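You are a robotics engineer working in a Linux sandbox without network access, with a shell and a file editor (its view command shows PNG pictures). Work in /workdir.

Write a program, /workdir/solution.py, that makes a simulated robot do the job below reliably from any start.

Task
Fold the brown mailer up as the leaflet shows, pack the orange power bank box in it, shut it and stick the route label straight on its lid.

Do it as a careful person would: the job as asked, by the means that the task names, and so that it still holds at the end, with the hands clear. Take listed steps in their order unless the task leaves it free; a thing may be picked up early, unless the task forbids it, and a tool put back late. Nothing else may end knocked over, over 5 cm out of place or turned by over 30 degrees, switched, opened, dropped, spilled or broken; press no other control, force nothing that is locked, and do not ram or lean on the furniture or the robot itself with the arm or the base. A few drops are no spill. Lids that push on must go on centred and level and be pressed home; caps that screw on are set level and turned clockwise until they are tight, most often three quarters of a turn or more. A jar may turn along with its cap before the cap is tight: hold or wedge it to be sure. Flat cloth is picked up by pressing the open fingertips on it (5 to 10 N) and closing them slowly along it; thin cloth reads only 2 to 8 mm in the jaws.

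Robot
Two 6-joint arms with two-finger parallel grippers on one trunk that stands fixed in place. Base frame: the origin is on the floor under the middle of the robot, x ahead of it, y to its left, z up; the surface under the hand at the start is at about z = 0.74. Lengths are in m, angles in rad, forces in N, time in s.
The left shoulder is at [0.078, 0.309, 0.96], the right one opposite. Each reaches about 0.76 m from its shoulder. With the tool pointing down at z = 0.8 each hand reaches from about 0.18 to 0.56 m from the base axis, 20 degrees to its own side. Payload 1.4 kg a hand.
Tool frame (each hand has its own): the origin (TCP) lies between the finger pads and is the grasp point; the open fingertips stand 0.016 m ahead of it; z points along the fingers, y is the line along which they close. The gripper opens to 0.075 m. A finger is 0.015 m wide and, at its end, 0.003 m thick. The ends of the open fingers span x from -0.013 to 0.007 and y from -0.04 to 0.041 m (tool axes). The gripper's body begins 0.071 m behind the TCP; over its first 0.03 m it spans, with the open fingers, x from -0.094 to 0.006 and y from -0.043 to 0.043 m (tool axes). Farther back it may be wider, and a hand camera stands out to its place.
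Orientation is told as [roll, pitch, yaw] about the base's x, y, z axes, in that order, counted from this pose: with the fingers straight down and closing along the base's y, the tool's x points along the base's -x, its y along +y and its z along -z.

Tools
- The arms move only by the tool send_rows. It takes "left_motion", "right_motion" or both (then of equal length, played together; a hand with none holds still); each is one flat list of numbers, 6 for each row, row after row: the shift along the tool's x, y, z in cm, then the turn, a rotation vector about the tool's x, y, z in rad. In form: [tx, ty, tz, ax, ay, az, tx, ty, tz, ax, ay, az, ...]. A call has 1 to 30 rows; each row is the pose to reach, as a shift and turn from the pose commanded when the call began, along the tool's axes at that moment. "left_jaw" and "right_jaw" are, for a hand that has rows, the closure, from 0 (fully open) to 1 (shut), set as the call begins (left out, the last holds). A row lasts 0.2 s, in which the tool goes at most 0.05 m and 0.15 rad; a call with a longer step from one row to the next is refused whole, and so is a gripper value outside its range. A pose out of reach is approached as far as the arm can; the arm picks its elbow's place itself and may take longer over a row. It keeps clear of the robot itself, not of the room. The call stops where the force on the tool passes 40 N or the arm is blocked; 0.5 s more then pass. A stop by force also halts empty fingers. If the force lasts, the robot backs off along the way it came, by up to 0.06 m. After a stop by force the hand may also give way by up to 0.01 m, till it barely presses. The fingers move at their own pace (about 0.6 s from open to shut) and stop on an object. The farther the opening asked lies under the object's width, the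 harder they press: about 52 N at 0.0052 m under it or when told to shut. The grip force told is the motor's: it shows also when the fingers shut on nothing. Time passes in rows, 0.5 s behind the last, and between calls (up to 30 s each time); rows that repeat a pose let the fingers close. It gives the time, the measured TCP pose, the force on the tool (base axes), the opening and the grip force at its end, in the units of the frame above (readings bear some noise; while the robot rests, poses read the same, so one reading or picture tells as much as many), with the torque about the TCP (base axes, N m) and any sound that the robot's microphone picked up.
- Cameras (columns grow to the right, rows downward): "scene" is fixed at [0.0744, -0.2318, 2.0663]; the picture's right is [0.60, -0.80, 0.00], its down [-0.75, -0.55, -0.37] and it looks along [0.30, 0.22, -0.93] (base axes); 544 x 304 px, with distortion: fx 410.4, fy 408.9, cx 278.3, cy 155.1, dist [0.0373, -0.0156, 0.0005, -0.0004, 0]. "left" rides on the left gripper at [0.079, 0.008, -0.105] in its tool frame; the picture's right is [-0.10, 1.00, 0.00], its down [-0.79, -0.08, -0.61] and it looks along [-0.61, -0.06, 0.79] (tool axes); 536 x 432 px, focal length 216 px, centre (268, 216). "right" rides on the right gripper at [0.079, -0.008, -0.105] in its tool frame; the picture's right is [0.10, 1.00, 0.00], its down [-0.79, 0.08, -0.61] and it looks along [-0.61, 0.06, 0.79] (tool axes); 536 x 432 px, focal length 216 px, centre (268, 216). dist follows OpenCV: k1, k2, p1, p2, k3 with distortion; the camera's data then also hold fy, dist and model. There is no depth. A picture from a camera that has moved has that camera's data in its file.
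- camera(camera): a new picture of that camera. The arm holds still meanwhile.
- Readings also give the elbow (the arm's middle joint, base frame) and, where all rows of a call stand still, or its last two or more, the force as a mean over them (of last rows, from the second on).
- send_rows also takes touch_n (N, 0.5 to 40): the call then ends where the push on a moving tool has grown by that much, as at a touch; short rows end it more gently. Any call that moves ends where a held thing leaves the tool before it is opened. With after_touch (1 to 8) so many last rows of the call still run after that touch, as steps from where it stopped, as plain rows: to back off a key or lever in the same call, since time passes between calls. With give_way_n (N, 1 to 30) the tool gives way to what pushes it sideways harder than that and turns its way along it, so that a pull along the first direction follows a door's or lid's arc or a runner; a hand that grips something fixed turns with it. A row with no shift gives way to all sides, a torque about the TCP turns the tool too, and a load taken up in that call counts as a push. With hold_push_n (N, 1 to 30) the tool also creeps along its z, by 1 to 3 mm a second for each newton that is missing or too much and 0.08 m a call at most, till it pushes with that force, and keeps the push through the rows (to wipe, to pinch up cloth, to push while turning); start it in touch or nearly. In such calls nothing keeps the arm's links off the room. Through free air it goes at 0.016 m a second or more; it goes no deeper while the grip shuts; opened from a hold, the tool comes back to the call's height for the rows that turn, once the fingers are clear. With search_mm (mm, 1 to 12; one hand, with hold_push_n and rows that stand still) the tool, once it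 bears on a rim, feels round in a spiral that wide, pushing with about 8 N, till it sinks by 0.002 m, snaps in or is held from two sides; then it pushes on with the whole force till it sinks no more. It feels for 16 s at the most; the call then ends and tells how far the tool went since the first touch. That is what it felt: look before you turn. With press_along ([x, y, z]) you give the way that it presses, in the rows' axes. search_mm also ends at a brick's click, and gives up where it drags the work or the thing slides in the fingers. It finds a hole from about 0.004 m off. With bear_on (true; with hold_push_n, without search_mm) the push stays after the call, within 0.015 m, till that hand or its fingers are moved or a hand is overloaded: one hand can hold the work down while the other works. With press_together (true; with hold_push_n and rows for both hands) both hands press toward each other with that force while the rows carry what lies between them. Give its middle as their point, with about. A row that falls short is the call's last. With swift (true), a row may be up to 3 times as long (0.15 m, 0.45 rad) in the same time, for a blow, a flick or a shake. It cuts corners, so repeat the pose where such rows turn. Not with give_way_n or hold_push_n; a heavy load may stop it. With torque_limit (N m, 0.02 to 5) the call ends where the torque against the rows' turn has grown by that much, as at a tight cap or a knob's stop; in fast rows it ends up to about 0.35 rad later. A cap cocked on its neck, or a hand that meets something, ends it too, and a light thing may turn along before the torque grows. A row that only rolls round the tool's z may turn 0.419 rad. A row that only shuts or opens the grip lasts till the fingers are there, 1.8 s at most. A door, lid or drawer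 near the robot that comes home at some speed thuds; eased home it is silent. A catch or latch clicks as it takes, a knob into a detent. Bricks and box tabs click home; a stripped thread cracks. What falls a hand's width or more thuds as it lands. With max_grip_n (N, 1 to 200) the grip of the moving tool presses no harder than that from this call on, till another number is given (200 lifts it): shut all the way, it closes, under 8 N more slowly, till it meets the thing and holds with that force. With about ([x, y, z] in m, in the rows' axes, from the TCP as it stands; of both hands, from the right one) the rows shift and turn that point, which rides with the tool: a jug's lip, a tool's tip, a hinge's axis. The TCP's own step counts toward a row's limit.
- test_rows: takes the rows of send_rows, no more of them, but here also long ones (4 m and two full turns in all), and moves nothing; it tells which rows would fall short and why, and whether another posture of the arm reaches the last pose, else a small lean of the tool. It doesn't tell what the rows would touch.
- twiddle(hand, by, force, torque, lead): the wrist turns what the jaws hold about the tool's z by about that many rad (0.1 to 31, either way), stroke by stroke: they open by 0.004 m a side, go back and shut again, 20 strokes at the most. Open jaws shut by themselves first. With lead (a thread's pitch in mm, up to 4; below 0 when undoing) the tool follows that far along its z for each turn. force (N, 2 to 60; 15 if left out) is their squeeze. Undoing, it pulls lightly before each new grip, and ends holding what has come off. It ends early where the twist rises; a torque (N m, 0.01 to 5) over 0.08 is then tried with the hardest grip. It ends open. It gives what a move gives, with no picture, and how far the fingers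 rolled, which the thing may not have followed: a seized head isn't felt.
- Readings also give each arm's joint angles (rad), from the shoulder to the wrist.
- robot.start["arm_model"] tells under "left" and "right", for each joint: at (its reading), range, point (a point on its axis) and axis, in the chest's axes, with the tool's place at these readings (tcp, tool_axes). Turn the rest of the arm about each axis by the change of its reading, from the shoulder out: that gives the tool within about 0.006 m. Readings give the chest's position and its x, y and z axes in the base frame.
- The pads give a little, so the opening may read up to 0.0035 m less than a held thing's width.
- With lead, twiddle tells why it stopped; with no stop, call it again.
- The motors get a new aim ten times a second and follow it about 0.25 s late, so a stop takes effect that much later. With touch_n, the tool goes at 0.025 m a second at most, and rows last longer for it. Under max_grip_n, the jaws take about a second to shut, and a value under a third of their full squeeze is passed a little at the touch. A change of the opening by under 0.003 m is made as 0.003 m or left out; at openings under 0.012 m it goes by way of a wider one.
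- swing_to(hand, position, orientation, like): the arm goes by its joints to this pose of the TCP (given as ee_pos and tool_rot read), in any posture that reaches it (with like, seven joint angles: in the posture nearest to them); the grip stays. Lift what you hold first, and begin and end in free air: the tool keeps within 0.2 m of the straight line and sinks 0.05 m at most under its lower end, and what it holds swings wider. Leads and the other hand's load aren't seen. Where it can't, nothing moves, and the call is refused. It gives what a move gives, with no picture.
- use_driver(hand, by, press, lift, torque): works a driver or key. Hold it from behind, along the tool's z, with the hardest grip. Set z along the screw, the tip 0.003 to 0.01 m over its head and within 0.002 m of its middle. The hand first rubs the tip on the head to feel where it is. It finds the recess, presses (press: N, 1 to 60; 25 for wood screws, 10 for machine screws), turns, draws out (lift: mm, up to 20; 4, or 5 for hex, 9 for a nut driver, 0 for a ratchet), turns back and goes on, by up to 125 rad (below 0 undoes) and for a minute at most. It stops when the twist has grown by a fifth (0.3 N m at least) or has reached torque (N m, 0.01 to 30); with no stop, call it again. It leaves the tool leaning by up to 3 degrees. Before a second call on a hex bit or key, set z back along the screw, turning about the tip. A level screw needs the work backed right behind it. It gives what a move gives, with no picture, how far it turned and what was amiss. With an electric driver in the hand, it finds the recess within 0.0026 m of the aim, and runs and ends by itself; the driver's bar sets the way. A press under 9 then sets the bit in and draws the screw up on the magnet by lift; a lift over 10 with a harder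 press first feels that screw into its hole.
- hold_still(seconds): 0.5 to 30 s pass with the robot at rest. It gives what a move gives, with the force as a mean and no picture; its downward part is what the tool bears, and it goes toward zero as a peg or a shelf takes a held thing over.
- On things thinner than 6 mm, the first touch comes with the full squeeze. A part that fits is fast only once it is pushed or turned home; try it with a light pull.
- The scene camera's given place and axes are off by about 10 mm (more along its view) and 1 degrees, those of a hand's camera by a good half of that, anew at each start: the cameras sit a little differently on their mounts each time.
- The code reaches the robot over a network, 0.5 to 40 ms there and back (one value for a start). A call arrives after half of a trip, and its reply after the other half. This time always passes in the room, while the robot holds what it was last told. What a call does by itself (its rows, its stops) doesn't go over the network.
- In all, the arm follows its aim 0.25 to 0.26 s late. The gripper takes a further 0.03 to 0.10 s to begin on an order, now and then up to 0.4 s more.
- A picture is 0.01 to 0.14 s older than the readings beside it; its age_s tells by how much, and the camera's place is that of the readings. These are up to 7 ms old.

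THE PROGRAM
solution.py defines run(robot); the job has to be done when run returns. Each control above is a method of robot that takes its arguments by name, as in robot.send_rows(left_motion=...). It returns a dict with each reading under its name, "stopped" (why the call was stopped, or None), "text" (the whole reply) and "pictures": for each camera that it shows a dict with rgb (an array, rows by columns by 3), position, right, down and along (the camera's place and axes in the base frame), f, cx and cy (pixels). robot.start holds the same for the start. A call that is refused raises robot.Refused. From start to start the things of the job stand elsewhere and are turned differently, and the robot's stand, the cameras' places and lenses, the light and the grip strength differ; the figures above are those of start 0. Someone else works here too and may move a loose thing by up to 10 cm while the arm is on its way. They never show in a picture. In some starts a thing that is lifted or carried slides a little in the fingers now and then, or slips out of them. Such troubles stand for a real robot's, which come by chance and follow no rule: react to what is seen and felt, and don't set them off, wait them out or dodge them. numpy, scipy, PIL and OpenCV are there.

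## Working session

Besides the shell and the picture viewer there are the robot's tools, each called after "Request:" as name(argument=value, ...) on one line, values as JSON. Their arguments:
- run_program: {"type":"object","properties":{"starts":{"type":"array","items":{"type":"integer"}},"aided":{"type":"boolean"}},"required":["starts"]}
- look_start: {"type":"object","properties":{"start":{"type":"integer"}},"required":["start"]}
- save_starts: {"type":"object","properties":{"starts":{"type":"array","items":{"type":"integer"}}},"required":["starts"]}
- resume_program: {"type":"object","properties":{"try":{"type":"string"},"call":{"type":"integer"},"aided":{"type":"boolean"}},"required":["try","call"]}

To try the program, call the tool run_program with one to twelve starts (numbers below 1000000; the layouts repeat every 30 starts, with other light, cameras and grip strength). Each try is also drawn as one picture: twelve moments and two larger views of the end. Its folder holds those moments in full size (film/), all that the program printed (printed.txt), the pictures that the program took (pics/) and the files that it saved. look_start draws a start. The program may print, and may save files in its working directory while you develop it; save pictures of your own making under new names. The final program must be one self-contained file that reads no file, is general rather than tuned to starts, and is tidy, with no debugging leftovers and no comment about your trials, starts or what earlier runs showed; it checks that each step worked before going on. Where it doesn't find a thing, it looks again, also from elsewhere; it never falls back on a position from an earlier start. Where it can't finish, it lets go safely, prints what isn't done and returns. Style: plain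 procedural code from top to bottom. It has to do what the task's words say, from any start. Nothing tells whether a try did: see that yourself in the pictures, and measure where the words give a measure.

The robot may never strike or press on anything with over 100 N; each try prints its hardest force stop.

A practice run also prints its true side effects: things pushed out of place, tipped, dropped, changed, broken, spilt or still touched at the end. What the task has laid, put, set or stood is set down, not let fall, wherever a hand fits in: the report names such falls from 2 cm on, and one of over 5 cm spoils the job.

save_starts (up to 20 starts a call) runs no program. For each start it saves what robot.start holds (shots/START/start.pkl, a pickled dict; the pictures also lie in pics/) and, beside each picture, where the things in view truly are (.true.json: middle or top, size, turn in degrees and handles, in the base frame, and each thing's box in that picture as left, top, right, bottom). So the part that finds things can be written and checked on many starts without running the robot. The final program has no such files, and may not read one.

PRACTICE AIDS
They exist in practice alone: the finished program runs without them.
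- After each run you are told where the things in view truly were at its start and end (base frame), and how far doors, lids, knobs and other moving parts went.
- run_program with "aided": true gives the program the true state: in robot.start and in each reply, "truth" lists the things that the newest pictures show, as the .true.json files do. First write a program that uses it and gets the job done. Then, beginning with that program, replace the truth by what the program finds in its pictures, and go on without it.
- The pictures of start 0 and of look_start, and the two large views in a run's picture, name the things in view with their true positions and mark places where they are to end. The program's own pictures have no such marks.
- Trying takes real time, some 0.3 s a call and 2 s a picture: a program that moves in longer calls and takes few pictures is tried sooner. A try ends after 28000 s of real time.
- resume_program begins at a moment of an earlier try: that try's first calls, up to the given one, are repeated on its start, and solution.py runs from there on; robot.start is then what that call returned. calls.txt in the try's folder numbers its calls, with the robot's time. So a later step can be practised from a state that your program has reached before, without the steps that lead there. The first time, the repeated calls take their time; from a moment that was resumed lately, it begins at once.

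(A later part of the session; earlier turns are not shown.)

```bash
cd /workdir; cat src/i_walls.py src/j_sides.py src/n_run.py
```

```text
# ---------------------------------------------------------------- the front wall
# A crease springs back by a quarter of its angle and some 17 degrees, even if held for ten seconds: so all are overfolded.

def pinch_rooms(m, hand, **k):
    ways = [anchor_way(m, **k, tilt=tilt, gap=70, behind=10, press=17) for tilt in (0, 32)]
    return [ease(hand, ways, 70) - 0.3 * np.abs(k['lean'][:, 0]), within_table(ways[0].p) - 5]


def plan_pinch(m, hand):
    return search(lambda **k: pinch_rooms(m, hand, **k), **GRIPS, lean=(-35, 0, 35))


def pinch_front():
    """Raise the front wall a little off the table: the outer finger grips its edge and rolls it up about the inner."""
    hand, plan = best_hand(plan_pinch, S.mailer)
    k, rest = agreed(plan), S.mailer.folds['front']
    tilt, gap = np.clip(rest - 8, -2.3, 0), WALL + 6.3
    land(hand, k, tilt, 17)

    def pinching(rolled, press=17, **more):
        return anchor_way(S.mailer, **k, tilt=tilt + rolled, gap=gap - rolled / 15, behind=7.8, press=press, **more)

    move({hand: [pinching(0, toward_outer=0.2 * (tilt < 0))] * 2}, jaws={hand: WALL + 2.3}, max_grip_n=200)
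    move({hand: [pinching(rolled) for rolled in (4, 10, 18, 25, 32)]}, 40)
    wait(5)
    move({hand: [pinching(32, 4), anchor_way(S.mailer, **k, tilt=tilt + 32, gap=OPEN, behind=7.8, height=55)]}, jaws={hand: OPEN})
    observe({'front': (rest + 8, 8)}, 3, [hand])


def overfold_ways(m, along, side, lean):
    return [front_way(m, along, side, lean, angle, press=2) for angle in np.linspace(90, 142, 5)]


def plan_overfold(m, hand):
    return search(lambda **k: [ease(hand, seize_ways(m, **k) + overfold_ways(m, **k), 20)], **GRIPS, lean=(-35, 0, 35))


def fold_front():
    hand, plan = best_hand(plan_overfold, S.mailer)
    k = agreed(plan)
    make_room(hand, overfold_ways(S.mailer, **k))
    seize(hand, k)
    move({hand: overfold_ways(S.mailer, **k)}, 60)
    wait(9)
    move({hand: [front_way(S.mailer, **k, angle=angle, press=1) for angle in np.linspace(142, 87, 5)]}, 60)
    let_go(hand)
    observe({'front': (84, 6)}, 4, [hand])


# ---------------------------------------------------------------- the back wall
# The mailer lies with its lid to the left. The left hand pushes the wall up while the right holds the base down.

def tilt_ways(m, **k):
    """Turning the front wall outward lifts the back of the blank off the table."""
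    return [front_way(m, **k, angle=angle, press=1) for angle in (65, 46, 27, 45, 62)]


def straddle_ways(m, **k):
    return [anchor_way(m, **k, tilt=tilt, gap=OPEN, behind=42, height=height, press=press)
            for tilt, height, press in ((-10, 22, 0), (3, -3, 0), (3, 1.5, 16))]


def prop_ways(m, along, side, lean):
    """The shut fingers lean in over the front wall and pin the base, out of the lid's way."""
    return placed(crease_frame(m, 'front'), [
        way(along * Y - behind * X + height * Z, across(angle, side, lean), push=-press * Z) for behind, height, angle, press in
        ((18, 85, 68, 0), (28, 40, 64, 0), (31, 5, 56, 0), (31, -2, 56, 0), (31, 3, 56, 12))])


def creep_ways(m, along, side, lean_out, lean):
    """In under the lid, to just behind the back wall."""
    return placed(crease_frame(m, 'back'), [
        way(out * X - along * Y + height * Z, across(angle, side, mix(lean_out, lean, share))) for out, height, angle, share in
        ((245, 55, 32, 0), (195, 42, 22, 0), (130, 38, 15, 0.5), (35, 38, 10, 1))])


def plough_ways(m, angles, along, side, lean, **_):
    return placed(crease_frame(m, 'back'), [
        way(47 * ray(angle) + 4.5 * ray(angle - 90) - along * Y, across(10 + 0.42 * (angle - 60), side, lean),
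            push=ray(angle + 90) * (angle - 50) / 17) for angle in angles])


def plan_tilt(m):
    return search(lambda **k: [ease('right', seize_ways(m, **k) + tilt_ways(m, **k), 5), ease('right', straddle_ways(m, **k), OPEN),
                               within_table(straddle_ways(m, **k)[-1].p) - 10], **GRIPS, lean=(-30, 0, 30))


def plan_prop(m):
    return search(lambda **k: [ease('right', prop_ways(m, **k)), within_table(prop_ways(m, **k)[-1].p) - 10],
                  **GRIPS, lean=(-30, 0, 30))


def plan_plough(m, along):
    return search(lambda **k: [ease('left', creep_ways(m, along, **k) + plough_ways(m, (70, 110, 160), along, **k))],
                  side=[1, -1], lean_out=(-35, 0, 35), lean=(-30, 0, 30))


def raise_back():
    """Get the left fingertip behind the back wall, and bend the wall up far enough to stay clear of the table."""
    holder = agreed(plan_tilt(S.mailer))
    k = dict(agreed(plan_plough(S.mailer, holder['along'])), along=holder['along'])
    reach('left', creep_ways(S.mailer, **k), 0)
    seize('right', holder)
    S.unsure = ['front', 'back', 'lid']
    move({'right': tilt_ways(S.mailer, **holder)[:3]}, 40)
    move({'left': creep_ways(S.mailer, **k)}, 80)
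    move({'right': tilt_ways(S.mailer, **holder)[3:]}, 40)
    set_jaws('right', OPEN, 200)
    move({'right': straddle_ways(S.mailer, **holder)}, 30)
    S.mailer, S.arm['left'].busy = moved(S.mailer, S.mailer.box @ pose(-12 * Y)), True
    observe({'back': (40, 10), 'lid': (0, 8), 'front': (70, 8)}, 10)
    drive({'left': plough_ways(S.mailer, (60, 80, 95, 106), **k)}, 15)
    wait(7)
    move({'left': plough_ways(S.mailer, (80, 60), **k) + creep_ways(S.mailer, **k)[:1:-1]}, 80)
    move({'right': [shifted(way_now('right')), shifted(way_now('right'), 85 * Z)]})
    S.arm['left'].busy = S.arm['right'].busy = False
    observe({'back': (50, 8), 'lid': (0, 6), 'front': (72, 6)}, 4, ['right'])


def fold_back():
    holder = agreed(plan_prop(S.mailer))
    k = dict(agreed(plan_plough(S.mailer, holder['along'])), along=holder['along'])
    reach('left', creep_ways(S.mailer, **k)[2:], 0)
    props = approach('right', lambda m: prop_ways(m, **holder), 0)
    S.unsure = ['front', 'back', 'lid', 'back ear+', 'back ear-']
    move({'right': props}, 50)
    move({'left': creep_ways(S.mailer, **k)[3:] + plough_ways(S.mailer, [70], **k)}, 70)
    drive({'left': plough_ways(S.mailer, (84, 98, 113, 128, 142, 154), **k)}, 27)
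    for _ in range(5):
        drive({'left': plough_ways(S.mailer, [163], **k)}, 42)
        wait(2)
    ways = plough_ways(S.mailer, (142, 128, 113, 98, 84), **k)
    move({'left': ways[:3] + [shifted(ways[3]), shifted(ways[4]), shifted(ways[4], 20 * Z, 50)]}, 70)
    move({'right': [props[2], shifted(props[2], back=50), props[0]]})
    observe({'back': (90, 8), 'lid': (-20, 10), 'front': (68, 7), 'back ear+': (-35, 15), 'back ear-': (-35, 15)}, 4, HANDS)


def station_for_walls():
    planners = [plan_prop, lambda m: plan_plough(m, plan_prop(m).options['along'])]
    if S.mailer.folds['back'] < 35:
        planners += [plan_tilt, lambda m: best_hand(plan_overfold, folded(m, {'front': 50}))[1]]
    return station(folded(S.mailer, {'front': 80}), np.array([410, 60, 0]), planners)


def work_on_walls():
    folds = S.mailer.folds
    if folds['front'] < 23 or folds['front'] < 30 and S.failed_step == carry_by_front:
        awkward = folds['front'] < 3 and best_hand(plan_pinch, S.mailer)[1].room < 8
        return attempt(shove_blank if awkward else pinch_front)
    goal = station_for_walls()
    if folds['front'] < 38 or goal is not S.mailer.box:
        return attempt(carry_by_front, goal)
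    if folds['front'] < (74 if folds['back'] < 35 else 58):
        return attempt(fold_front)
    attempt(raise_back if folds['back'] < 35 else fold_back)


# ---------------------------------------------------------------- the ears and the side walls
# The mailer lies with its front to the robot. Each hand folds the side nearer to it while the other holds the mailer.

WORKER = {'-': 'left', '+': 'right'}
FRONT_HOLD = dict(along=50, side=1, lean=-30)


def hold_way(m, mark, lifted=False):
    """The hand that holds the mailer while a side is folded; lifted, it lets a fingertip in under that side's flap."""
    if mark == '-':
        lift = moved(m, pose(32 * Z) @ m.box)
        return front_way(lift, **FRONT_HOLD, angle=76) if lifted else front_way(m, **FRONT_HOLD, press=4)
    tilt = pose(-90 * X) @ pose([0, 0, 0], turn(Y, -9)) @ pose(90 * X)
    return side_way(moved(m, m.box @ tilt), '-', press=1) if lifted else side_way(m, '-', press=4)


def holder_balls(m, mark):
    return balls_at(OTHER[WORKER[mark]], hold_way(m, mark), 6)


def plan_hold(m, mark):
    ways = [shifted(hold_way(m, mark), 50 * Z), hold_way(m, mark), hold_way(m, mark, True)]
    return SimpleNamespace(room=ease(OTHER[WORKER[mark]], ways, 30)[0])


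def hold(mark):
    holder = OTHER[WORKER[mark]]
    if S.arm[holder].busy:
        return
    if mark == '-':
        seize(holder, FRONT_HOLD)
        S.mailer = folded(S.mailer, {'front': 90})
    else:
        seize_side(holder, '-')
    move({holder: [hold_way(S.mailer, mark)]}, 40)


def ear_ways(m, name, rise_out, rise, lean, roll_out, roll):
    """A shut fingertip sweeps an ear round, from where it stands to well past square."""
    wall, out, begin = name[:-5], SIGN[name[-1]] * X, min(m.folds[name], 30)
    root = apply(m.poses[wall], CREASE[name] - 12 * OUTWARD[wall])

    def toward(angle):
        return m.poses[wall][:3, :3] @ (cos(angle) * out + sin(angle) * Z)

    def axes(share):
        height = mix(rise_out, rise, share)
        fingers = tan(lean * share) * OUTWARD[wall] - cos(height) * out - sin(height) * Z
        return m.box[:3, :3] @ pointing(fingers, Z, mix(roll_out, roll, share))

    return [way(root + far * toward(begin) + behind * toward(begin - 90) + up * Z, axes(0))
            for far, behind, up in ((75, 18, 40), (37, 14, 0))] + [
        way(root + 33 * toward(angle) + 6 * toward(angle - 90), axes(np.clip((angle - 30) / 100, 0, 1)),
            push=toward(angle + 90) * angle / 70) for angle in [(begin + 40) / 2, *np.linspace(40, 153, 6)]]


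def plan_ear(m, name):
    mark, blocks = name[-1], blocks_of(m, 'lid', 'wing', 'tuck', 'back')
    return search(lambda **k: [ease(WORKER[mark], ear_ways(m, name, **k), 0, blocks, holder_balls(m, mark)) + 5], 14,
                  rise_out=(42, 52, 65), rise=(40, 55, 70), lean=(-10, 0, 40), roll_out=(-110, 0, 110), roll=(-110, 0, 110))


def fold_ear(name):
    mark, hand = name[-1], WORKER[name[-1]]
    hold(mark)
    k = agreed(plan_ear(S.mailer, name))
    ways = approach(hand, lambda m: ear_ways(m, name, **k), 0)
    S.unsure = [name, 'front', 'back']
    move({hand: ways[:5]}, 70)
    drive({hand: ways[5:] + ways[-1:]}, 10)
    wait(8)
    move({hand: [ways[7], ways[6], shifted(ways[5]), shifted(ways[5], 45 * SIGN[mark] * S.mailer.box[:3, 0] + 20 * Z)]}, 70)
    observe({name: (80, 30), 'back': (S.mailer.folds['back'] - 5, 7), 'lid': (S.mailer.folds['lid'], 4)}, 3, [hand])


def nudge_ways(m, rise, lean, roll):
    """A shut fingertip reaches in behind the back wall and stands it upright."""
    R = m.box[:3, :3] @ pointing(cos(rise) * X - sin(rise) * Z - tan(lean) * Y, -Y, roll)
    return [way(apply(crease_frame(m, 'back'), along * Y + 44 * ray(angle) + behind * ray(angle - 90)), R,
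                push=-push * m.box[:3, 1]) for along, angle, behind, push in
            ((125, m.folds['back'], 22, 0), (68, m.folds['back'], 18, 0), (68, 92, 5, 3))]


def plan_nudge(m):
    def rooms(**k):
        ways = nudge_ways(m, **k)
        return [ease('left', ways[:2], 0, blocks_of(m)) + 8, ease('left', ways[2:], 0, blocks_of(folded(m, {'back': 92}))) + 8]
    return search(rooms, rise=(8, 20, 50), lean=(-5, 10, 35), roll=(-110, 0, 110))


def nudge_back():
    hold('-')
    ways = reach('left', nudge_ways(S.mailer, **agreed(plan_nudge(S.mailer))), 0)
    S.unsure = ['back', 'lid']
    move({'left': ways[1:]}, 50)
    wait(2)
    move({'left': ways[1::-1]}, 60)
    observe({'back': (90, 4), 'lid': (S.mailer.folds['lid'], 4)})


def roll_ways(m, mark, rise, lean_out, lean):
    """A fingertip gets under a side flap and curls it up; then the fingers open and take the outer wall between them."""
    side = -SIGN[mark]

    def at(p, angle, share, gap=0, push=(0, 0, 0)):
        return way(p, across(angle, side, -side * mix(lean_out, lean, share)),
                   TIP + side * (gap / 2 + 1.3) * (gap > 0) * Y, push)

    under = [at(59 * ray(a) + 6.8 * ray(a + b / 2) + 33 * ray(a + b) + 4 * ray(a + b - 90), 36, share, 0, ray(a + b + 90) * a / 60)
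             for a, b, share in ((15, 5, 0), (30, 15, 0.1), (45, 25, 0.3), (58, 38, 0.5))]
    astride = [at(height * ray(a) + 3 * ray(a - 90), angle, share, 40, push) for a, height, angle, share, push in (
        (62, 52, 35, 0.6, -X), (80, 48, 48, 0.8, -X), (88, 47, 65, 1, -X - Z), (89, 42, 86, 1, -3 * Z))]
    return placed(crease_frame(m, 'outer' + mark), [at([144, 0, 35], rise, 0), at([138, 0, 4], rise, 0), at([102, 0, 2], 40, 0)]
                  + under + astride)


def fork_way(m, mark, lean, height, gap, press=0):
    """Astride a side wall, the outer finger against it."""
    side = -SIGN[mark]
    fork = way(2 * X + height * Z, across(90, side, -side * lean), TIP + side * gap / 2 * Y, -press * Z)
    return placed(crease_frame(m, 'outer' + mark), [fork])[0]


def plan_roll(m, mark):
    def rooms(**k):
        ways, around = roll_ways(m, mark, **k), (blocks_of(m, 'lid', 'wing', 'tuck'), holder_balls(m, mark))
        return [ease(WORKER[mark], ways[:7], 0, *around) + 4,
                ease(WORKER[mark], ways[7:] + [fork_way(m, mark, k['lean'], 28, 28)], 30, *around) + 5,
                ease(WORKER[mark], [fork_way(m, mark, k['lean'], 14, 10, 12)], 10) + 8]
    return search(rooms, 5, rise=(40, 40, 65), lean_out=(-20, 0, 35), lean=(28, 35, 40))


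def note_locked(mark):
    """A tab that has clicked into its slot keeps its side, and by the ears the front and back walls, square."""
    S.fixed |= {'front': 90, 'back': 90, 'front ear' + mark: 89.5, 'back ear' + mark: 89.5,
                'outer' + mark: 89.5, 'top' + mark: 81.5, 'inner' + mark: 98}


def seat_tab(hand, mark, lean):
    """Squeeze the doubled wall lightly and slide down it, which drags the tab into its slot."""
    clicks = S.clicks
    move({hand: [fork_way(S.mailer, mark, lean, 20, 11)]}, 30)
    set_jaws(hand, 0, 5)
    wait(1)
    for height, press in ((14, 10), (13, 16)):
        if S.clicks == clicks:
            move({hand: [fork_way(S.mailer, mark, lean, height, 10, press)]}, 20)
            wait(1)
    move({hand: [fork_way(S.mailer, mark, lean, 14, 10, 3)]}, 20)
    set_jaws(hand, 15, 200)


def roll_side(mark):
    """Stand the outer wall up and roll the inner wall in over the ears, till its tab clicks into the slot."""
    hand, holder = WORKER[mark], OTHER[WORKER[mark]]
    hold(mark)
    k = agreed(plan_roll(S.mailer, mark))
    ways, lean = reach(hand, roll_ways(S.mailer, mark, **k), 0), k['lean']
    move({hand: ways[1:2]}, 60)
    settle(hand)
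    move({holder: [hold_way(S.mailer, mark, True)]}, 50)
    move({hand: ways[2:3]}, 60)
    move({holder: [shifted(hold_way(S.mailer, mark), 4 * Z), hold_way(S.mailer, mark)]}, 50)
    observe({'outer' + mark: (S.mailer.folds['outer' + mark] + 4, 4), 'inner' + mark: (S.mailer.folds['inner' + mark], 4)}, 4)
    ways, clicks = roll_ways(S.mailer, mark, **k), S.clicks
    S.unsure = [kind + mark for kind in ('outer', 'top', 'inner')]
    move({hand: ways[3:7]}, 60)
    move({hand: ways[7:8]}, 60, {hand: 40}, max_grip_n=200)
    move({hand: ways[8:]}, 50)
    move({hand: [fork_way(S.mailer, mark, lean, 28, 30, 3)]}, 30, {hand: 32})
    drive({hand: [fork_way(S.mailer, mark, lean, 18, 30, 2)] * 2}, 10)
    wait(6)
    move({hand: [fork_way(S.mailer, mark, lean, 19, 13)] * 3}, 30, {hand: 14}, insist=True, max_grip_n=22)
    wait(0.5)
    for _ in range(3):
        if S.clicks == clicks:
            seat_tab(hand, mark, lean)
    let_go(hand, 26, 65)
    if S.clicks > clicks:
        note_locked(mark)
    observe({'outer' + mark: (90, 20), 'top' + mark: (81, 20), 'inner' + mark: (98, 20)}, 3, [hand])


def top_ways(m, mark, rise, lean, side):
    R = pointing(tan(lean) * Y - SIGN[mark] * cos(rise) * X - sin(rise) * Z, side * X)
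    return placed(m.box, [way([SIGN[mark] * 84.5, -8, height], R, push=-press * Z) for height, press in ((90, 0), (61, 0), (62, 12))])


def press_side(mark):
    """Press on top of a side wall whose tab sits in the slot but has not clicked."""
    hand, clicks = WORKER[mark], S.clicks
    k = agreed(search(lambda **k: [ease(hand, top_ways(S.mailer, mark, **k), 30, blocks_of(S.mailer), balls_now(OTHER[hand]))],
                      rise=(70, 90, 100), lean=(-5, 0, 15), side=[1, -1]))
    ways = approach(hand, lambda m: top_ways(m, mark, **k), 30)
    move({hand: ways}, 40)
    wait(1)
    move({hand: ways[1::-1]})
    if S.clicks > clicks:
        note_locked(mark)


def station_for_side(mark):
    m = folded(S.mailer, {'front': 90})
    eared = {'front ear' + mark: 90, 'back ear' + mark: 90}
    planners = [lambda m: plan_hold(m, mark), lambda m: plan_roll(folded(m, eared), mark)]
    planners += [functools.partial(plan_ear, name=name) for name in eared if m.folds[name] < 65]
    if mark == '-':
        planners.append(lambda m: plan_nudge(folded(m, {**eared, 'back': 80})))
    return station(m, np.array([410, 20, -85] if mark == '-' else [410, 120, -92]), planners)


def carry_by_side(goal):
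    hold('+')
    here = np.array([*S.mailer.box[:2, 3], yaw_of(S.mailer.box)])
    there = np.array([*goal[:2, 3], here[2] + wrap(yaw_of(goal) - here[2])])
    carry('left', hold_way(S.mailer, '+'), on_table(*np.linspace(here, there, 5).T), 4)
    observe(shift=6)


def work_on_side(mark):
    folds = S.mailer.folds
    if not S.arm[OTHER[WORKER[mark]]].busy:
        goal = station_for_side(mark)
        if goal is not S.mailer.box:
            return attempt(carry_by_front if mark == '-' else carry_by_side, goal)
    if folds['outer' + mark] > 80 and folds['top' + mark] + folds['inner' + mark] > 165 and S.last_step != press_side:
        return attempt(press_side, mark)
    for name in ('front ear' + mark, 'back ear' + mark):
        if folds[name] < 65:
            return attempt(fold_ear, name)
    if mark == '-' and folds['back'] < 88 and S.last_step != nudge_back:
        return attempt(nudge_back)
    attempt(roll_side, mark)


# ---------------------------------------------------------------- the job

def measure_up():
    for _ in range(3):
        try:
            return calibrate()
        except Failed as reason:
            print('Measuring up went wrong:', reason)
    raise Failed('the arms could not be calibrated')


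def until(done, work, most, what):
    """Work on one stage of the job, a step at a time, till it is seen to be done."""
    S.last_step = S.failed_step = None
    for _ in range(most):
        if done():
            return
        work()
    if not done():
        raise Failed(what)


def fold_walls():
    until(bank_is_clear, lambda: attempt(park_bank), 5, 'the power bank box is in the way')
    until(lambda: S.mailer.folds['back'] > 86, work_on_walls, 22, 'the front and back walls are not up')


def fold_sides():
    for mark in '-+':
        until(lambda: 'inner' + mark in S.fixed, lambda: work_on_side(mark), 16, 'a side wall is not rolled in')
        if S.arm['right'].busy:
            attempt(let_go, 'right', 30, 55)


def pack_and_shut():
    until(lambda: 'lid' in S.fixed, work_on_lid, 16, 'the mailer is not packed and shut')


def label_lid():
    until(lambda: S.labelled, lambda: attempt(stick_label), 3, 'the label is not on the lid')
    until(lambda: S.rubbed, lambda: attempt(rub_label), 2, 'the label is not rubbed down')


def do_job():
    fold_walls()
    fold_sides()
    pack_and_shut()
    label_lid()


def run(robot):
    wake_up(robot)
    S.packed = S.labelled = S.rubbed = False
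    try:
        measure_up()
        do_job()
        print('Done.')
    except Failed as reason:
        print('Not done:', reason)
    with_both_hands(back_off)
    with_both_hands(park)
```

```bash
cd /workdir; cat src/k_bank.py src/l_lid.py src/m_label.py
```

```text
# ---------------------------------------------------------------- the power bank box

def bank_way(T, side, lean, up=0):
    return placed(T, [way((up - 4) * Z, pointing(sin(lean) * X - cos(lean) * Z, side * X))])[0]


def take_bank(hand, k):
    """Grip the power bank box by its long sides, after a last look at it; give the pose that it had."""
    T = S.things['bank'][0]
    reach(hand, [bank_way(T, **k, up=65)], OPEN)
    del S.things['bank']
    seen = find_bank(look(hand), T)
    if seen is None or np.linalg.norm(difference(seen, T)[:3]) > 18:
        raise Failed('the power bank box is not where it was')
    move({hand: [bank_way(seen, **k, up=40), bank_way(seen, **k)]}, 60)
    grasp(hand, 15, 44, 54)
    S.arm[hand].load = np.c_[apply(inverse(pose_of(bank_way(seen, **k))) @ seen, np.outer([-35, 0, 35], X)), [27] * 3]
    S.bank_taken = (k, seen)
    return seen


def set_bank_down(hand, k, T):
    if not 44 < S.arm[hand].gap < 54:
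        raise Failed('the power bank box has slipped out')
    move({hand: [bank_way(T, **k, up=6)]}, 60)
    move({hand: [bank_way(T, **k, up=-3)]}, 25)
    set_jaws(hand, 62, 200)
    S.arm[hand].busy, S.arm[hand].load = False, NO_LOAD
    move({hand: [bank_way(T, **k, up=85)]}, 80)
    return find_bank(look(hand), T)


def put_bank_back(hand):
    k, T = S.bank_taken
    reach(hand, [bank_way(T, **k, up=45)], None)
    set_bank_down(hand, k, T)


def bank_is_clear():
    """Whether the power bank box lies well to the left of where the mailer will be folded, and in easy reach."""
    T = S.things['bank'][0]
    return apply(T, BANK * [(1, 1, 0), (1, -1, 0), (-1, 1, 0), (-1, -1, 0)])[:, 1].min() > 450 and 410 < T[0, 3] < 540


def room_at_bank(hand, T, side, lean):
    return ease(hand, [bank_way(T, side, lean, up) for up in (3, 65)], OPEN, at='bank')


def park_bank():
    here = S.things['bank'][0]
    others = [block for name, block in S.things.items() if name != 'bank'] + blocks_of(S.mailer)

    def place(x, y, turned):
        return pose(x * X + y * Y + (TABLE + 15) * Z, pointing(Z, here[:3, 0], turned))

    def plan(m, hand):
        def rooms(side, lean, **where):
            there = place(**where)
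            ends = apply(there, np.outer([-30, 0, 30], X))
            return [room_at_bank(hand, T, side, lean) for T in (here, there)] + [
                within_table(ends).min(1) - 25, gap_to_blocks((ends, np.full(3, 40)), others), ends[..., 1].min(1) - 495]
        return search(rooms, 16, side=[1, -1], lean=(-45, 0, 45), x=(435, 470, 515), y=(500, 550, 640), turned=(-120, 0, 120))

    hand, best = best_hand(plan, S.mailer)
    k = agreed(best)
    there = place(k.pop('x'), k.pop('y'), k.pop('turned'))
    here = take_bank(hand, k)
    move({hand: [bank_way(T, **k, up=22) for T in (here, there)]}, 120)
    seen = set_bank_down(hand, k, there)
    S.things['bank'] = (find(find_bank, 'the power bank box') if seen is None else seen, BANK)


def in_mailer(m, turned):
    return m.box @ pose(18 * Z, pointing(Z, X, turned))


def plan_packing(m, hand):
    here, walls = S.things['bank'][0], blocks_of(m, 'lid', 'wing', 'tuck', 'outer', 'top', 'inner')
    return search(lambda turned, **k: [
        room_at_bank(hand, here, **k),
        ease(hand, [bank_way(in_mailer(m, turned), **k, up=up) for up in (0, 40, 80)], 55, walls)],
        side=[1, -1], turned=[0, 180], lean=(-35, 0, 35))


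def pack_bank():
    hand, plan = best_hand(plan_packing, S.mailer)
    k = agreed(plan)
    turned = k.pop('turned')
    park(OTHER[hand])
    here = take_bank(hand, k)
    move({hand: [bank_way(here, **k, up=45)]}, 80)
    ways = approach(hand, lambda m: [bank_way(in_mailer(m, turned), **k, up=78)], None)
    move({hand: ways})
    there = in_mailer(S.mailer, turned)
    seen = set_bank_down(hand, k, there)
    if seen is None:
        raise Failed('the power bank box is not to be seen in the mailer')
    S.packed = True
    observe()


# ---------------------------------------------------------------- the wings, the tuck flap and the lid
# One hand holds the lid by its tuck flap, and so folds that, while the other pushes a wing in.

LID = 99.7
# Shutting: the angles of the lid and the tuck flap, how far up the flap it is pushed, and how hard each of them.
SHUTTING = ((24, 73, 45, 0, 1.5), (36, 86, 44, 0, 2.4), (42, 98, 43, 1, 3.2), (45, 108, 42, 2, 3.9), (46, 115, 42, 2.8, 4.4),
            (47, 115, 42, 2.9, 4.4), (54, 115, 42, 3.3, 4.4), (62, 113, 41, 3.6, 4.3), (70, 108, 28, 3.5, 4))


def aimed(m, hand, p, bearing, rise, roll, push=(0, 0, 0)):
    """A shut fingertip at p. The hand stands toward a bearing in the mailer's frame, and its wrist is rolled so far."""
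    fingers = -rotated(m.box[:3, :3], cos(rise) * (cos(bearing) * X + sin(bearing) * Y) + sin(rise) * Z)
    wrist = p - fingers * (TIP[2] + LINKS[5, 2]) - S.arm[hand].foot[:3, 3]
    return way(p, pointing(fingers, np.cross(np.cross(Z, wrist), fingers), roll), push=push)


def tuck_way(m, along, side, lean, tuck, lid, press=0, height=28):
    """Gripping the tuck flap, with it and the lid at some angles, and pressing the mailer onto the table."""
    grip = way(along * Y + LID * ray(lid) + height * ray(lid + tuck), across(lid + tuck, side, lean),
               push=-press * (cos(lid) * X + 0.6 * sin(lid) * Z))
    return placed(crease_frame(m, 'lid'), [grip])[0]


def beside_tuck(m, along, side, lean, tuck, lid):
    return shifted(tuck_way(m, along, side, lean, tuck, lid, height=58), back=8 + np.abs(lean) / 3)


def tuck_ways(m, slant, lid, tuck, **grip):
    begin = m.folds['tuck'] + 1.2 * slant, m.folds['lid'] - 0.2 * slant
    ways = [beside_tuck(m, **grip, tuck=begin[0], lid=begin[1]), tuck_way(m, **grip, tuck=begin[0], lid=begin[1])]
    for share in np.linspace(0, 1, 6):
        angles = mix(m.folds['tuck'] + slant, tuck, share), mix(m.folds['lid'], lid, share)
        press = np.minimum(min(6.5, 25 * share), 4.6 / np.maximum(0.3, sin(sum(angles))))
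        ways.append(tuck_way(m, **grip, tuck=angles[0], lid=angles[1], press=press))
    return ways


def untuck_ways(m, last, lid, tuck, **grip):
    """Easing the tuck flap back before it is let go; the last time, the lid is pulled up on the way."""
    rest = 0.735 * tuck - 18
    angles = [(85, -3, 4.5), (68, 12, 3.5), (58, 28, 2), (62, 8, 1)] if last else [(rest + 20, lid, 4), (rest, lid, 0)]
    return [tuck_way(m, **grip, tuck=a, lid=b, press=press) for a, b, press in angles] + [
        beside_tuck(m, **grip, tuck=angles[-1][0], lid=angles[-1][1])]


def plan_tuck(m, mark):
    hand, last = OTHER[WORKER[mark]], m.folds['wing' + OPPOSITE[mark]] > 70

    def rooms(slant, **k):
        ways = tuck_ways(m, slant, **k)
        return [ease(hand, ways + untuck_ways(m, last, **k), 10, blocks_of(m, 'front', 'outer')),
                ease(hand, ways[:2], 70, blocks_of(m, 'wing', 'lid')), 60 - 1.3 * np.abs(slant[:, 0]),
                ease(hand, ways[-1:], 3, blocks_of(folded(m, {'lid': -16}), 'wing', 'lid'))]
    return search(rooms, 14, along=(-35, 0, 35), side=[1, -1], lean=(-60, 0, 60), slant=(-20, 5, 38), lid=(-22, -16, -10),
                  tuck=(104, 108, 112) if last else (60, 90, 105))


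def wing_ways(m, mark, bearing_out, rise_out, roll_out, bearing, rise, roll):
    sign, T, begin = SIGN[mark], m.poses['lid'], min(m.folds['wing' + mark], 30)
    root = apply(T, [sign * 76.8, 166, 1.5])

    def toward(angle):
        return T[:3, :3] @ (sign * cos(angle) * X + sin(angle) * Z)

    def at(p, share, push=(0, 0, 0)):
        return aimed(m, WORKER[mark], root + p, 90 - sign * (90 + mix(bearing_out, bearing, share)),
                     mix(rise_out, rise, share), mix(roll_out, roll, share), push)

    return [at(far * toward(begin) + behind * toward(begin - 90), 0) for far, behind in ((85, 24), (38, 20))] + [
        at(35 * toward(angle) + 6 * toward(angle - 90), np.clip((angle - 30) / 110, 0, 1), toward(angle + 90) * angle / 70)
        for angle in [(begin + 40) / 2, *np.linspace(40, 155, 6)]]


def plan_wing(m, mark, holding):
    """`holding` is how the other hand holds the tuck flap."""
    m = folded(m, {name: holding[name] for name in ('lid', 'tuck')})
    around = (blocks_of(m, 'lid', 'tuck', 'outer', 'top', 'front'),
              balls_at(OTHER[WORKER[mark]], tuck_ways(m, **holding)[-1], 3))
    return search(lambda **k: [ease(WORKER[mark], wing_ways(m, mark, **k), 0, *around) + 4, 35 - abs(k['roll'] - k['roll_out'])[:, 0] / 5],
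                  14, bearing_out=(-25, -5, 8), rise_out=(10, 30, 60), roll_out=(-110, 0, 110),
                  bearing=(0, 20, 50), rise=(0, 20, 50), roll=(-110, 0, 110))


def hold_tuck(hand, holding):
    """Grip the tuck flap, fold it, and lean the lid back by it."""
    park(OTHER[hand])
    ways = approach(hand, lambda m: tuck_ways(m, **holding), 70)
    S.unsure = ['lid', 'tuck']
    move({hand: ways[:2]}, 60)
    move({hand: ways[2:3]}, 30, {hand: 25})
    grasp(hand, 25, 1, 6)
    move({hand: ways[3:]}, 70)
    S.mailer = folded(S.mailer, {name: holding[name] for name in ('lid', 'tuck')})


def release_tuck(hand, held, last, slant, **holding):
    ways = untuck_ways(held, last, **holding)
    move({hand: ways[:-1]}, 60)
    set_jaws(hand, 24, 200)
    S.arm[hand].busy = False
    move({hand: ways[-1:]})
    return {'tuck': (0.735 * holding['tuck'] - 17, 8), 'lid': (4 if last else -16, 7)}


def fold_wing(mark):
    hand, holder, name = WORKER[mark], OTHER[WORKER[mark]], 'wing' + mark
    holding, last = agreed(plan_tuck(S.mailer, mark)), S.mailer.folds['wing' + OPPOSITE[mark]] > 70
    hold_tuck(holder, holding)
    held, k = S.mailer, agreed(plan_wing(S.mailer, mark, holding))
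    reach(hand, wing_ways(S.mailer, mark, **k), 0)
    observe({'lid': (holding['lid'], 5)}, 7)
    ways = wing_ways(S.mailer, mark, **k)
    S.unsure.append(name)
    move({hand: ways[:5]}, 70)
    drive({hand: ways[5:] + ways[-1:]}, 10)
    wait(7)
    move({hand: [ways[7], ways[6], shifted(ways[5]), shifted(ways[5], 45 * SIGN[mark] * S.mailer.box[:3, 0])]}, 70)
    observe(release_tuck(holder, held, last, **holding) | {name: (85, 20)}, 5, HANDS)


def open_lid():
    """Bend back a lid that has sprung half open, for another try at shutting it."""
    mark, plan = max(((mark, plan_tuck(S.mailer, mark)) for mark in SIGN), key=lambda choice: choice[1].merit)
    hand, holding = OTHER[WORKER[mark]], agreed(plan)
    hold_tuck(hand, holding)
    wait(8)
    observe(release_tuck(hand, S.mailer, True, **holding) | {'lid': (20, 10)}, 10, HANDS)


def touching(w, normal, off=0):
    """A waypoint in the middle of the card, shifted so that the shut fingertips just meet its face, or keep off it."""
    reach_out = np.abs(normal @ w.R[..., :2]) @ [5, 2.8]
    return way(w.p + (CARD / 2 + off + reach_out[..., None]) * normal, w.R, push=w.push)


def lid_ways(m, bearing, rise, roll):
    """The left fingertip follows the lid down, holds it against the other hand's push, and at last presses it home."""
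    F, begin = crease_frame(m, 'lid'), m.folds['lid']
    steps = [(begin, 43, 0, 16)] + [(max(lid, begin), 43, push, 0 if push else 3) for lid, _, _, push, _ in SHUTTING]
    return [touching(aimed(m, 'left', apply(F, 30 * Y + far * ray(lid)), bearing, rise, roll, push * F[:3, :3] @ ray(lid + 90)),
                     F[:3, :3] @ ray(lid - 90), off) for lid, far, push, off in steps + [(80, 47, 4, 0), (90, 50, 8, -2)]]


def tuck_in_ways(m, bearing, rise, roll):
    """The right fingertip pulls the lid down by its tuck flap, and bends that in till it is past the front wall."""
    F, begin = crease_frame(m, 'lid'), (m.folds['lid'], m.folds['tuck'])
    steps = [(*begin, 45, 0, 18), (*begin, 45, 0, 1)] + [(max(lid, begin[0]), tuck, far, push, 0) for lid, tuck, far, _, push in SHUTTING]
    ways = [touching(aimed(m, 'right', apply(F, 12 * Y + LID * ray(lid) + far * ray(lid + tuck)), bearing, rise, roll,
                           push * F[:3, :3] @ ray(lid + tuck + 90)), F[:3, :3] @ ray(lid + tuck - 90), off)
            for lid, tuck, far, push, off in steps]
    return ways + [shifted(ways[-1], 22 * Z - 30 * m.box[:3, 1])]


def plan_shutting(m):
    stages = [blocks_of(folded(m, {'lid': lid, 'tuck': tuck})) for lid, tuck in
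              ((m.folds['lid'], m.folds['tuck']), SHUTTING[0][:2], SHUTTING[-2][:2], (90, 90))]

    def left_rooms(**k):
        ways = lid_ways(m, **k)
        return [ease('left', ways)] + [ease('left', [ways[i]], 0, blocks) for i, blocks in zip((0, 1, -4, -1), stages)]

    def right_rooms(**k):
        ways, others = tuck_in_ways(m, **k), lid_ways(m, **left.options)
        return [ease('right', ways)] + [ease('right', [ways[i]], 0, blocks, balls_at('left', others[j], 0))
                                        for i, j, blocks in zip((1, 2, -3), (0, 1, -4), stages)]

    left = search(left_rooms, bearing=(110, 165, 200), rise=(25, 50, 70), roll=(-110, 0, 110))
    right = search(right_rooms, bearing=(-80, -55, -25), rise=(30, 45, 65), roll=(-110, 0, 110))
    return SimpleNamespace(room=min(left.room, right.room), options=(left.options, right.options))


def shut_lid():
    left, right = agreed(plan_shutting(S.mailer))
    reach('left', lid_ways(S.mailer, **left), 0)
    S.arm['left'].busy = True
    tucking = approach('right', lambda m: tuck_in_ways(m, **right), 0)
    following = lid_ways(S.mailer, **left)
    S.unsure = ['lid', 'tuck']
    move({'left': following[:1], 'right': tucking[:2]}, 50)
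    drive({'left': following[1:-2], 'right': tucking[2:-1]}, 14, 40)
    move({'left': following[-2:-1], 'right': tucking[-1:]}, 40)
    move({'left': following[-1:]}, 30)
    wait(8)
    move({'left': [shifted(following[-1], 55 * Z)]})
    S.arm['left'].busy = False
    S.mailer = folded(S.mailer, {'lid': 53, 'tuck': 53})      # where they would spring back to
    take_best_view(HANDS, folded(S.mailer, {'lid': 82, 'tuck': 88}), {'lid': 8}, 28)
    observe({'lid': (72, 18), 'tuck': (75, 14)}, 8)
    if S.mailer.folds['lid'] > 80:
        S.fixed |= {'lid': 90.5, 'tuck': 88, 'wing+': 90, 'wing-': 90}


def station_for_lid():
    def plan_wings(m, mark):
        m = folded(m, {'wing+': 90, 'tuck': 48, 'lid': -16}) if mark == '-' else m
        holding = plan_tuck(m, mark)
        return min(holding, plan_wing(m, mark, holding.options), key=lambda plan: plan.room)

    ready = {'wing+': 90, 'wing-': 90, 'tuck': 62, 'lid': 5}
    planners = [lambda m: plan_shutting(folded(m, ready)), lambda m: plan_label(folded(m, {**ready, 'lid': 90, 'tuck': 90}))]
    planners += [functools.partial(plan_wings, mark=mark) for mark in SIGN if S.mailer.folds['wing' + mark] < 70]
    if not S.packed:
        planners.append(lambda m: best_hand(plan_packing, m)[1])
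    return station(S.mailer, np.array([425, 130, -82]), planners)


def work_on_lid():
    if S.mailer.folds['lid'] > 33 and S.packed and S.failed_step != open_lid:
        return attempt(open_lid)
    if not S.packed or S.failed_step or S.last_step == open_lid:
        goal = station_for_lid()
        if goal is not S.mailer.box:
            return attempt(carry_by_side, goal)
    if S.arm['left'].busy:
        return attempt(let_go, 'left', 30, 65)
    if not S.packed:
        return attempt(pack_bank)
    for mark in SIGN:
        if S.mailer.folds['wing' + mark] <= 70:
            return attempt(fold_wing, mark)
    attempt(shut_lid)


# ---------------------------------------------------------------- the label
# The right hand takes the label by its free end, sloping so that the far end meets the lid first. The left rubs it down.

SLOPE = 33
ON_LID = pose([21, -1, 61.5])       # in the mailer's frame, as the leaflet shows


def label_way(frame, bearing, side, depth, up, back=0, tilt=30):
    """The fingertips `depth` along a label from its free end, and `up` over it."""
    fingers, camera_side = sin(bearing) * X + cos(bearing) * Y, side * (cos(bearing) * X - sin(bearing) * Y)
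    R = turn(X, -np.squeeze(tilt)) @ pointing(fingers, camera_side)
    return placed(frame, [shifted(way((depth - LABEL[1]) * Y + up * Z, R), back=back)])[0]


def picking_ways(label, tilt, **k):
    return [label_way(label, **k, depth=depth, up=up + 12 * cos(tilt), tilt=tilt) for depth, up in ((-12, -6.4), (14, -6.4), (14, 55))]


def laying_way(frame, slope, up=0, back=0, **k):
    """Holding the label at a slope, with its far end where it belongs."""
    return label_way(frame, **k, depth=74 - 64 * cos(slope), up=64 * sin(slope) + up, back=back)


def rubbing_ways(m, x, y, bearing, rise, roll):
    ways = [aimed(m, 'left', apply(m.box, [x, y, ON_LID[2, 3] + up]), bearing, rise, roll, -press * Z)
            for up, press in ((9, 0), (0, 0), (0, 7), (9, 0))]
    return [shifted(ways[0], 20 * Z, 35)] + ways


def plan_label(m):
    label, frame = S.things['feeder'][0] @ inverse(FEEDER_AT), m.box @ ON_LID
    holding = search(lambda tilt, **k: [ease('right', picking_ways(label, tilt, **k), 24, at='feeder'), ease('right', [
        laying_way(frame, *how, **k) for how in ((SLOPE, 30), (8, 0), (8, 4, 35))], 10)],
        tilt=(30, 30, 50), bearing=(-28, 0, 28), side=[1, -1])
    tilt = holding.options.pop('tilt')
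    centres, radii = zip(*[balls_at('right', laying_way(frame, 8, up, back, **holding.options), 12)
                           for up, back in ((4, 0), (40, 0), (40, 35))])     # to rise at all, it must be told to rise far
    other = np.vstack(centres), np.hstack(radii)
    rubbing = search(lambda **k: [ease('left', rubbing_ways(m, 21, 20, **k) + rubbing_ways(m, 21, 7, **k), 0, blocks_of(m), other) + 5,
                                  ease('left', rubbing_ways(m, 37, -28, **k)) + 5],
                     bearing=(90, 150, 200), rise=(45, 70, 85), roll=(-110, 0, 110))
    return SimpleNamespace(room=min(holding.room, rubbing.room), options=(tilt, holding.options, rubbing.options))


def see_label(near, stages):
    """Look at the label from over it with the left camera."""
    postures = looks_at('left', near[:3, 3], 170, 260, 50)
    cameras = (forward('left', postures) @ S.arm['left'].mount)[:, :3, 3]
    corners = apply(near, LABEL * [(1, 1, 0), (1, -1, 0), (-1, 1, 0), (-1, -1, 0)])
    costs = [hidden(eye, corners, balls_now('right')).sum() - 2 * unit(eye - near[:3, 3])[2] for eye in cameras]
    for i in np.argsort(costs + 0.1 * np.linalg.norm(postures - S.arm['left'].q, axis=1))[:2]:
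        travel('left', postures[i], 0)
        seen = find_label(look('left'), near, stages)
        if seen is not None:
            return seen
    raise Failed('the label is not to be seen')


def stick_label():
    tilt, k, rubbing = agreed(plan_label(S.mailer))
    label = S.things['feeder'][0] @ inverse(FEEDER_AT)
    postures = looks_at('right', label[:3, 3], 150, 230, 50)
    begin = posture('right', pose_of(picking_ways(label, tilt, **k)[0]))
    travel('right', postures[np.linalg.norm(postures - begin, axis=1).argmin()], 24)
    label = find_label(look('right'), label, [(21, 3, 9, 3), (3, 0.5, 3, 0.5)])
    if label is None:
        S.things['feeder'] = (find(find_feeder, 'the label feeder') @ FEEDER_AT, FEEDER)
        raise Failed('the label is not where it was')
    S.things['feeder'] = (label @ FEEDER_AT, FEEDER)
    ways = reach('right', picking_ways(label, tilt, **k), 24)
    settle('right')
    move({'right': ways[1:2]}, 40)
    settle('right')
    grasp('right', 15, -1, 3)
    move({'right': ways[2:]}, 40)
    sloping = pose([0, 37 - 37 * cos(SLOPE), 37 * sin(SLOPE)], turn(X, -SLOPE))
    held = inverse(pose_of(laying_way(np.eye(4), SLOPE, **k))) @ sloping
    S.arm['right'].load = np.c_[apply(held, [(-15, 18, 0), (15, 18, 0)]), [24, 24]]
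    approach('right', lambda m: [laying_way(m.box @ ON_LID, SLOPE, 30, **k)], None)
    settle('right')
    held = inverse(tool_pose('right')) @ see_label(tool_pose('right') @ held, [(15, 3, 15, 3), (3, 0.5, 3, 0.5)])
    observe()
    frame = S.mailer.box @ ON_LID @ sloping @ inverse(pose_of(laying_way(np.eye(4), SLOPE, **k)) @ held)
    frame = pose([*frame[:2, 3], TABLE + ON_LID[2, 3]], turn(Z, yaw_of(frame)))
    S.arm['right'].load = NO_LOAD
    move({'right': [laying_way(frame, SLOPE, 16, **k)]}, 40)
    settle('right')
    S.labelled = True
    move({'right': [laying_way(frame, slope, **k) for slope in (SLOPE, 28, 21, 14, 8)]}, 30)
    reach('left', rubbing_ways(S.mailer, 21, 20, **rubbing), 0)
    move({'left': rubbing_ways(S.mailer, 21, 20, **rubbing) + rubbing_ways(S.mailer, 21, 7, **rubbing)[1:4]}, 40)
    move({'right': [laying_way(frame, 8, 4, **k)]}, jaws={'right': 12}, max_grip_n=200)
    S.arm['right'].busy = False
    wait(0.5)
    move({'right': [laying_way(frame, 8, 4, 35, **k)]}, 30)
    move({'left': rubbing_ways(S.mailer, 21, 7, **rubbing)[1::-1]})


def rub_label():
    rubbing = agreed(plan_label(S.mailer))[2]
    for hand in HANDS:
        park(hand)
    observe()
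    dabs = [rubbing_ways(S.mailer, 21 + x, y, **rubbing) for y in (-28, -5, 24) for x in (-16, 16)]
    reach('left', dabs[0], 0)
    move({'left': [w for ways in dabs for w in ways[1:]] + dabs[-1][:1]}, 60)
    off = inverse(S.mailer.box @ ON_LID) @ see_label(S.mailer.box @ ON_LID, [(21, 3, 15, 3), (3, 0.5, 3, 0.5)])
    print(f'The label lies {np.linalg.norm(off[:2, 3]):.0f} mm and {abs(yaw_of(off)):.0f} degrees off its place.')
    S.rubbed = True
```

```bash
cd /workdir; grep -n "trunk\|balls" src/f_calibrate.py src/e_room.py src/d_vision.py dry.py; cat tmp/dryall.sh; wc -l dry.py harness.py; cat tmp/pin.py
```

```text
dry.py:19:        b=arm_balls(h,q,s.gap[h]); g=gap_to_trunk(b); d=gap_to_balls(b,arm_balls(o,motor_angles(o,s.T[o]),s.gap[o])); e=gap_to_blocks(b,obstacles())
dry.py:20:        if g<0 or d<9 or e<-3: s.warn(f'{h} trunk {g:.0f} hands {d:.0f} things {e:.0f}')
cd /workdir; python build.py
L=${@:-$(seq 0 29)}
printf '%s\n' $L | xargs -P2 -I{} sh -c 'timeout 300 python dry.py {} 2>&1 | grep -v Done | tail -5 > tmp/dry/{}.txt'
for n in $L; do cat tmp/dry/$n.txt; done | cut -c1-170
   49 dry.py
  125 harness.py
  174 total
"""postures and outcomes of pinches and gathers"""
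import sys,pickle,re,glob; sys.path.insert(0,'/workdir')
from core import *
np.set_printoptions(precision=2,suppress=True,linewidth=200)
for d in sorted(sum((glob.glob(f'runs/{r}_*') for r in sys.argv[1:]),[])):
    sn=pickle.load(open(d+'/snaps.pkl','rb'))
    if not sn: continue
    vars(S).update(sn[max(sn)]['S']); M={m['n']:m for m in pickle.load(open(d+'/moves.pkl','rb'))}
    out=[]; first=None
    for part in open(d+'/log.txt').read().split('\n== ')[1:]:
        head=part.split('\n')[0]
        if 'pinch_front' not in head and '>gather' not in part: continue
        ns=[int(l.split()[0]) for l in part.split('\n') if re.search(r'>land [lr]\(',l)]
        if not ns: continue
        m=M[ns[-1]]; h=m['hand']; q=m['read']; T,axes,pts=chain(h,q); J=np.c_[np.cross(axes,T[:3,3]-pts),axes]
        F=np.linalg.inv(J)[:3]@((m['aim']+m['lead']-q)*STIFFNESS)
        fr=re.findall(r' fr=(-?\d+)',part); bad=re.findall(r'went wrong: (.*)',part); tag='' if not bad else ':40N' if '40 N' in bad[0] else ':blk' if 'blocked' in bad[0] else ':short' if 'short' in bad[0] else ':'+bad[0][-9:]
        lean=re.findall(r'lean=(-?\d+)',part)
        if first is None: first=(h,q,lean[:1],np.hypot(*(T[:2,3]-FOOT[h][:2,3])).round())
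        out.append(('P' if 'pinch_front' in head else 'G')+(fr[-1] if fr else '-')+'/%.0f'%np.linalg.norm(F)+tag)
    if first: print(d[5:],*first,' '.join(out[:9]))
```

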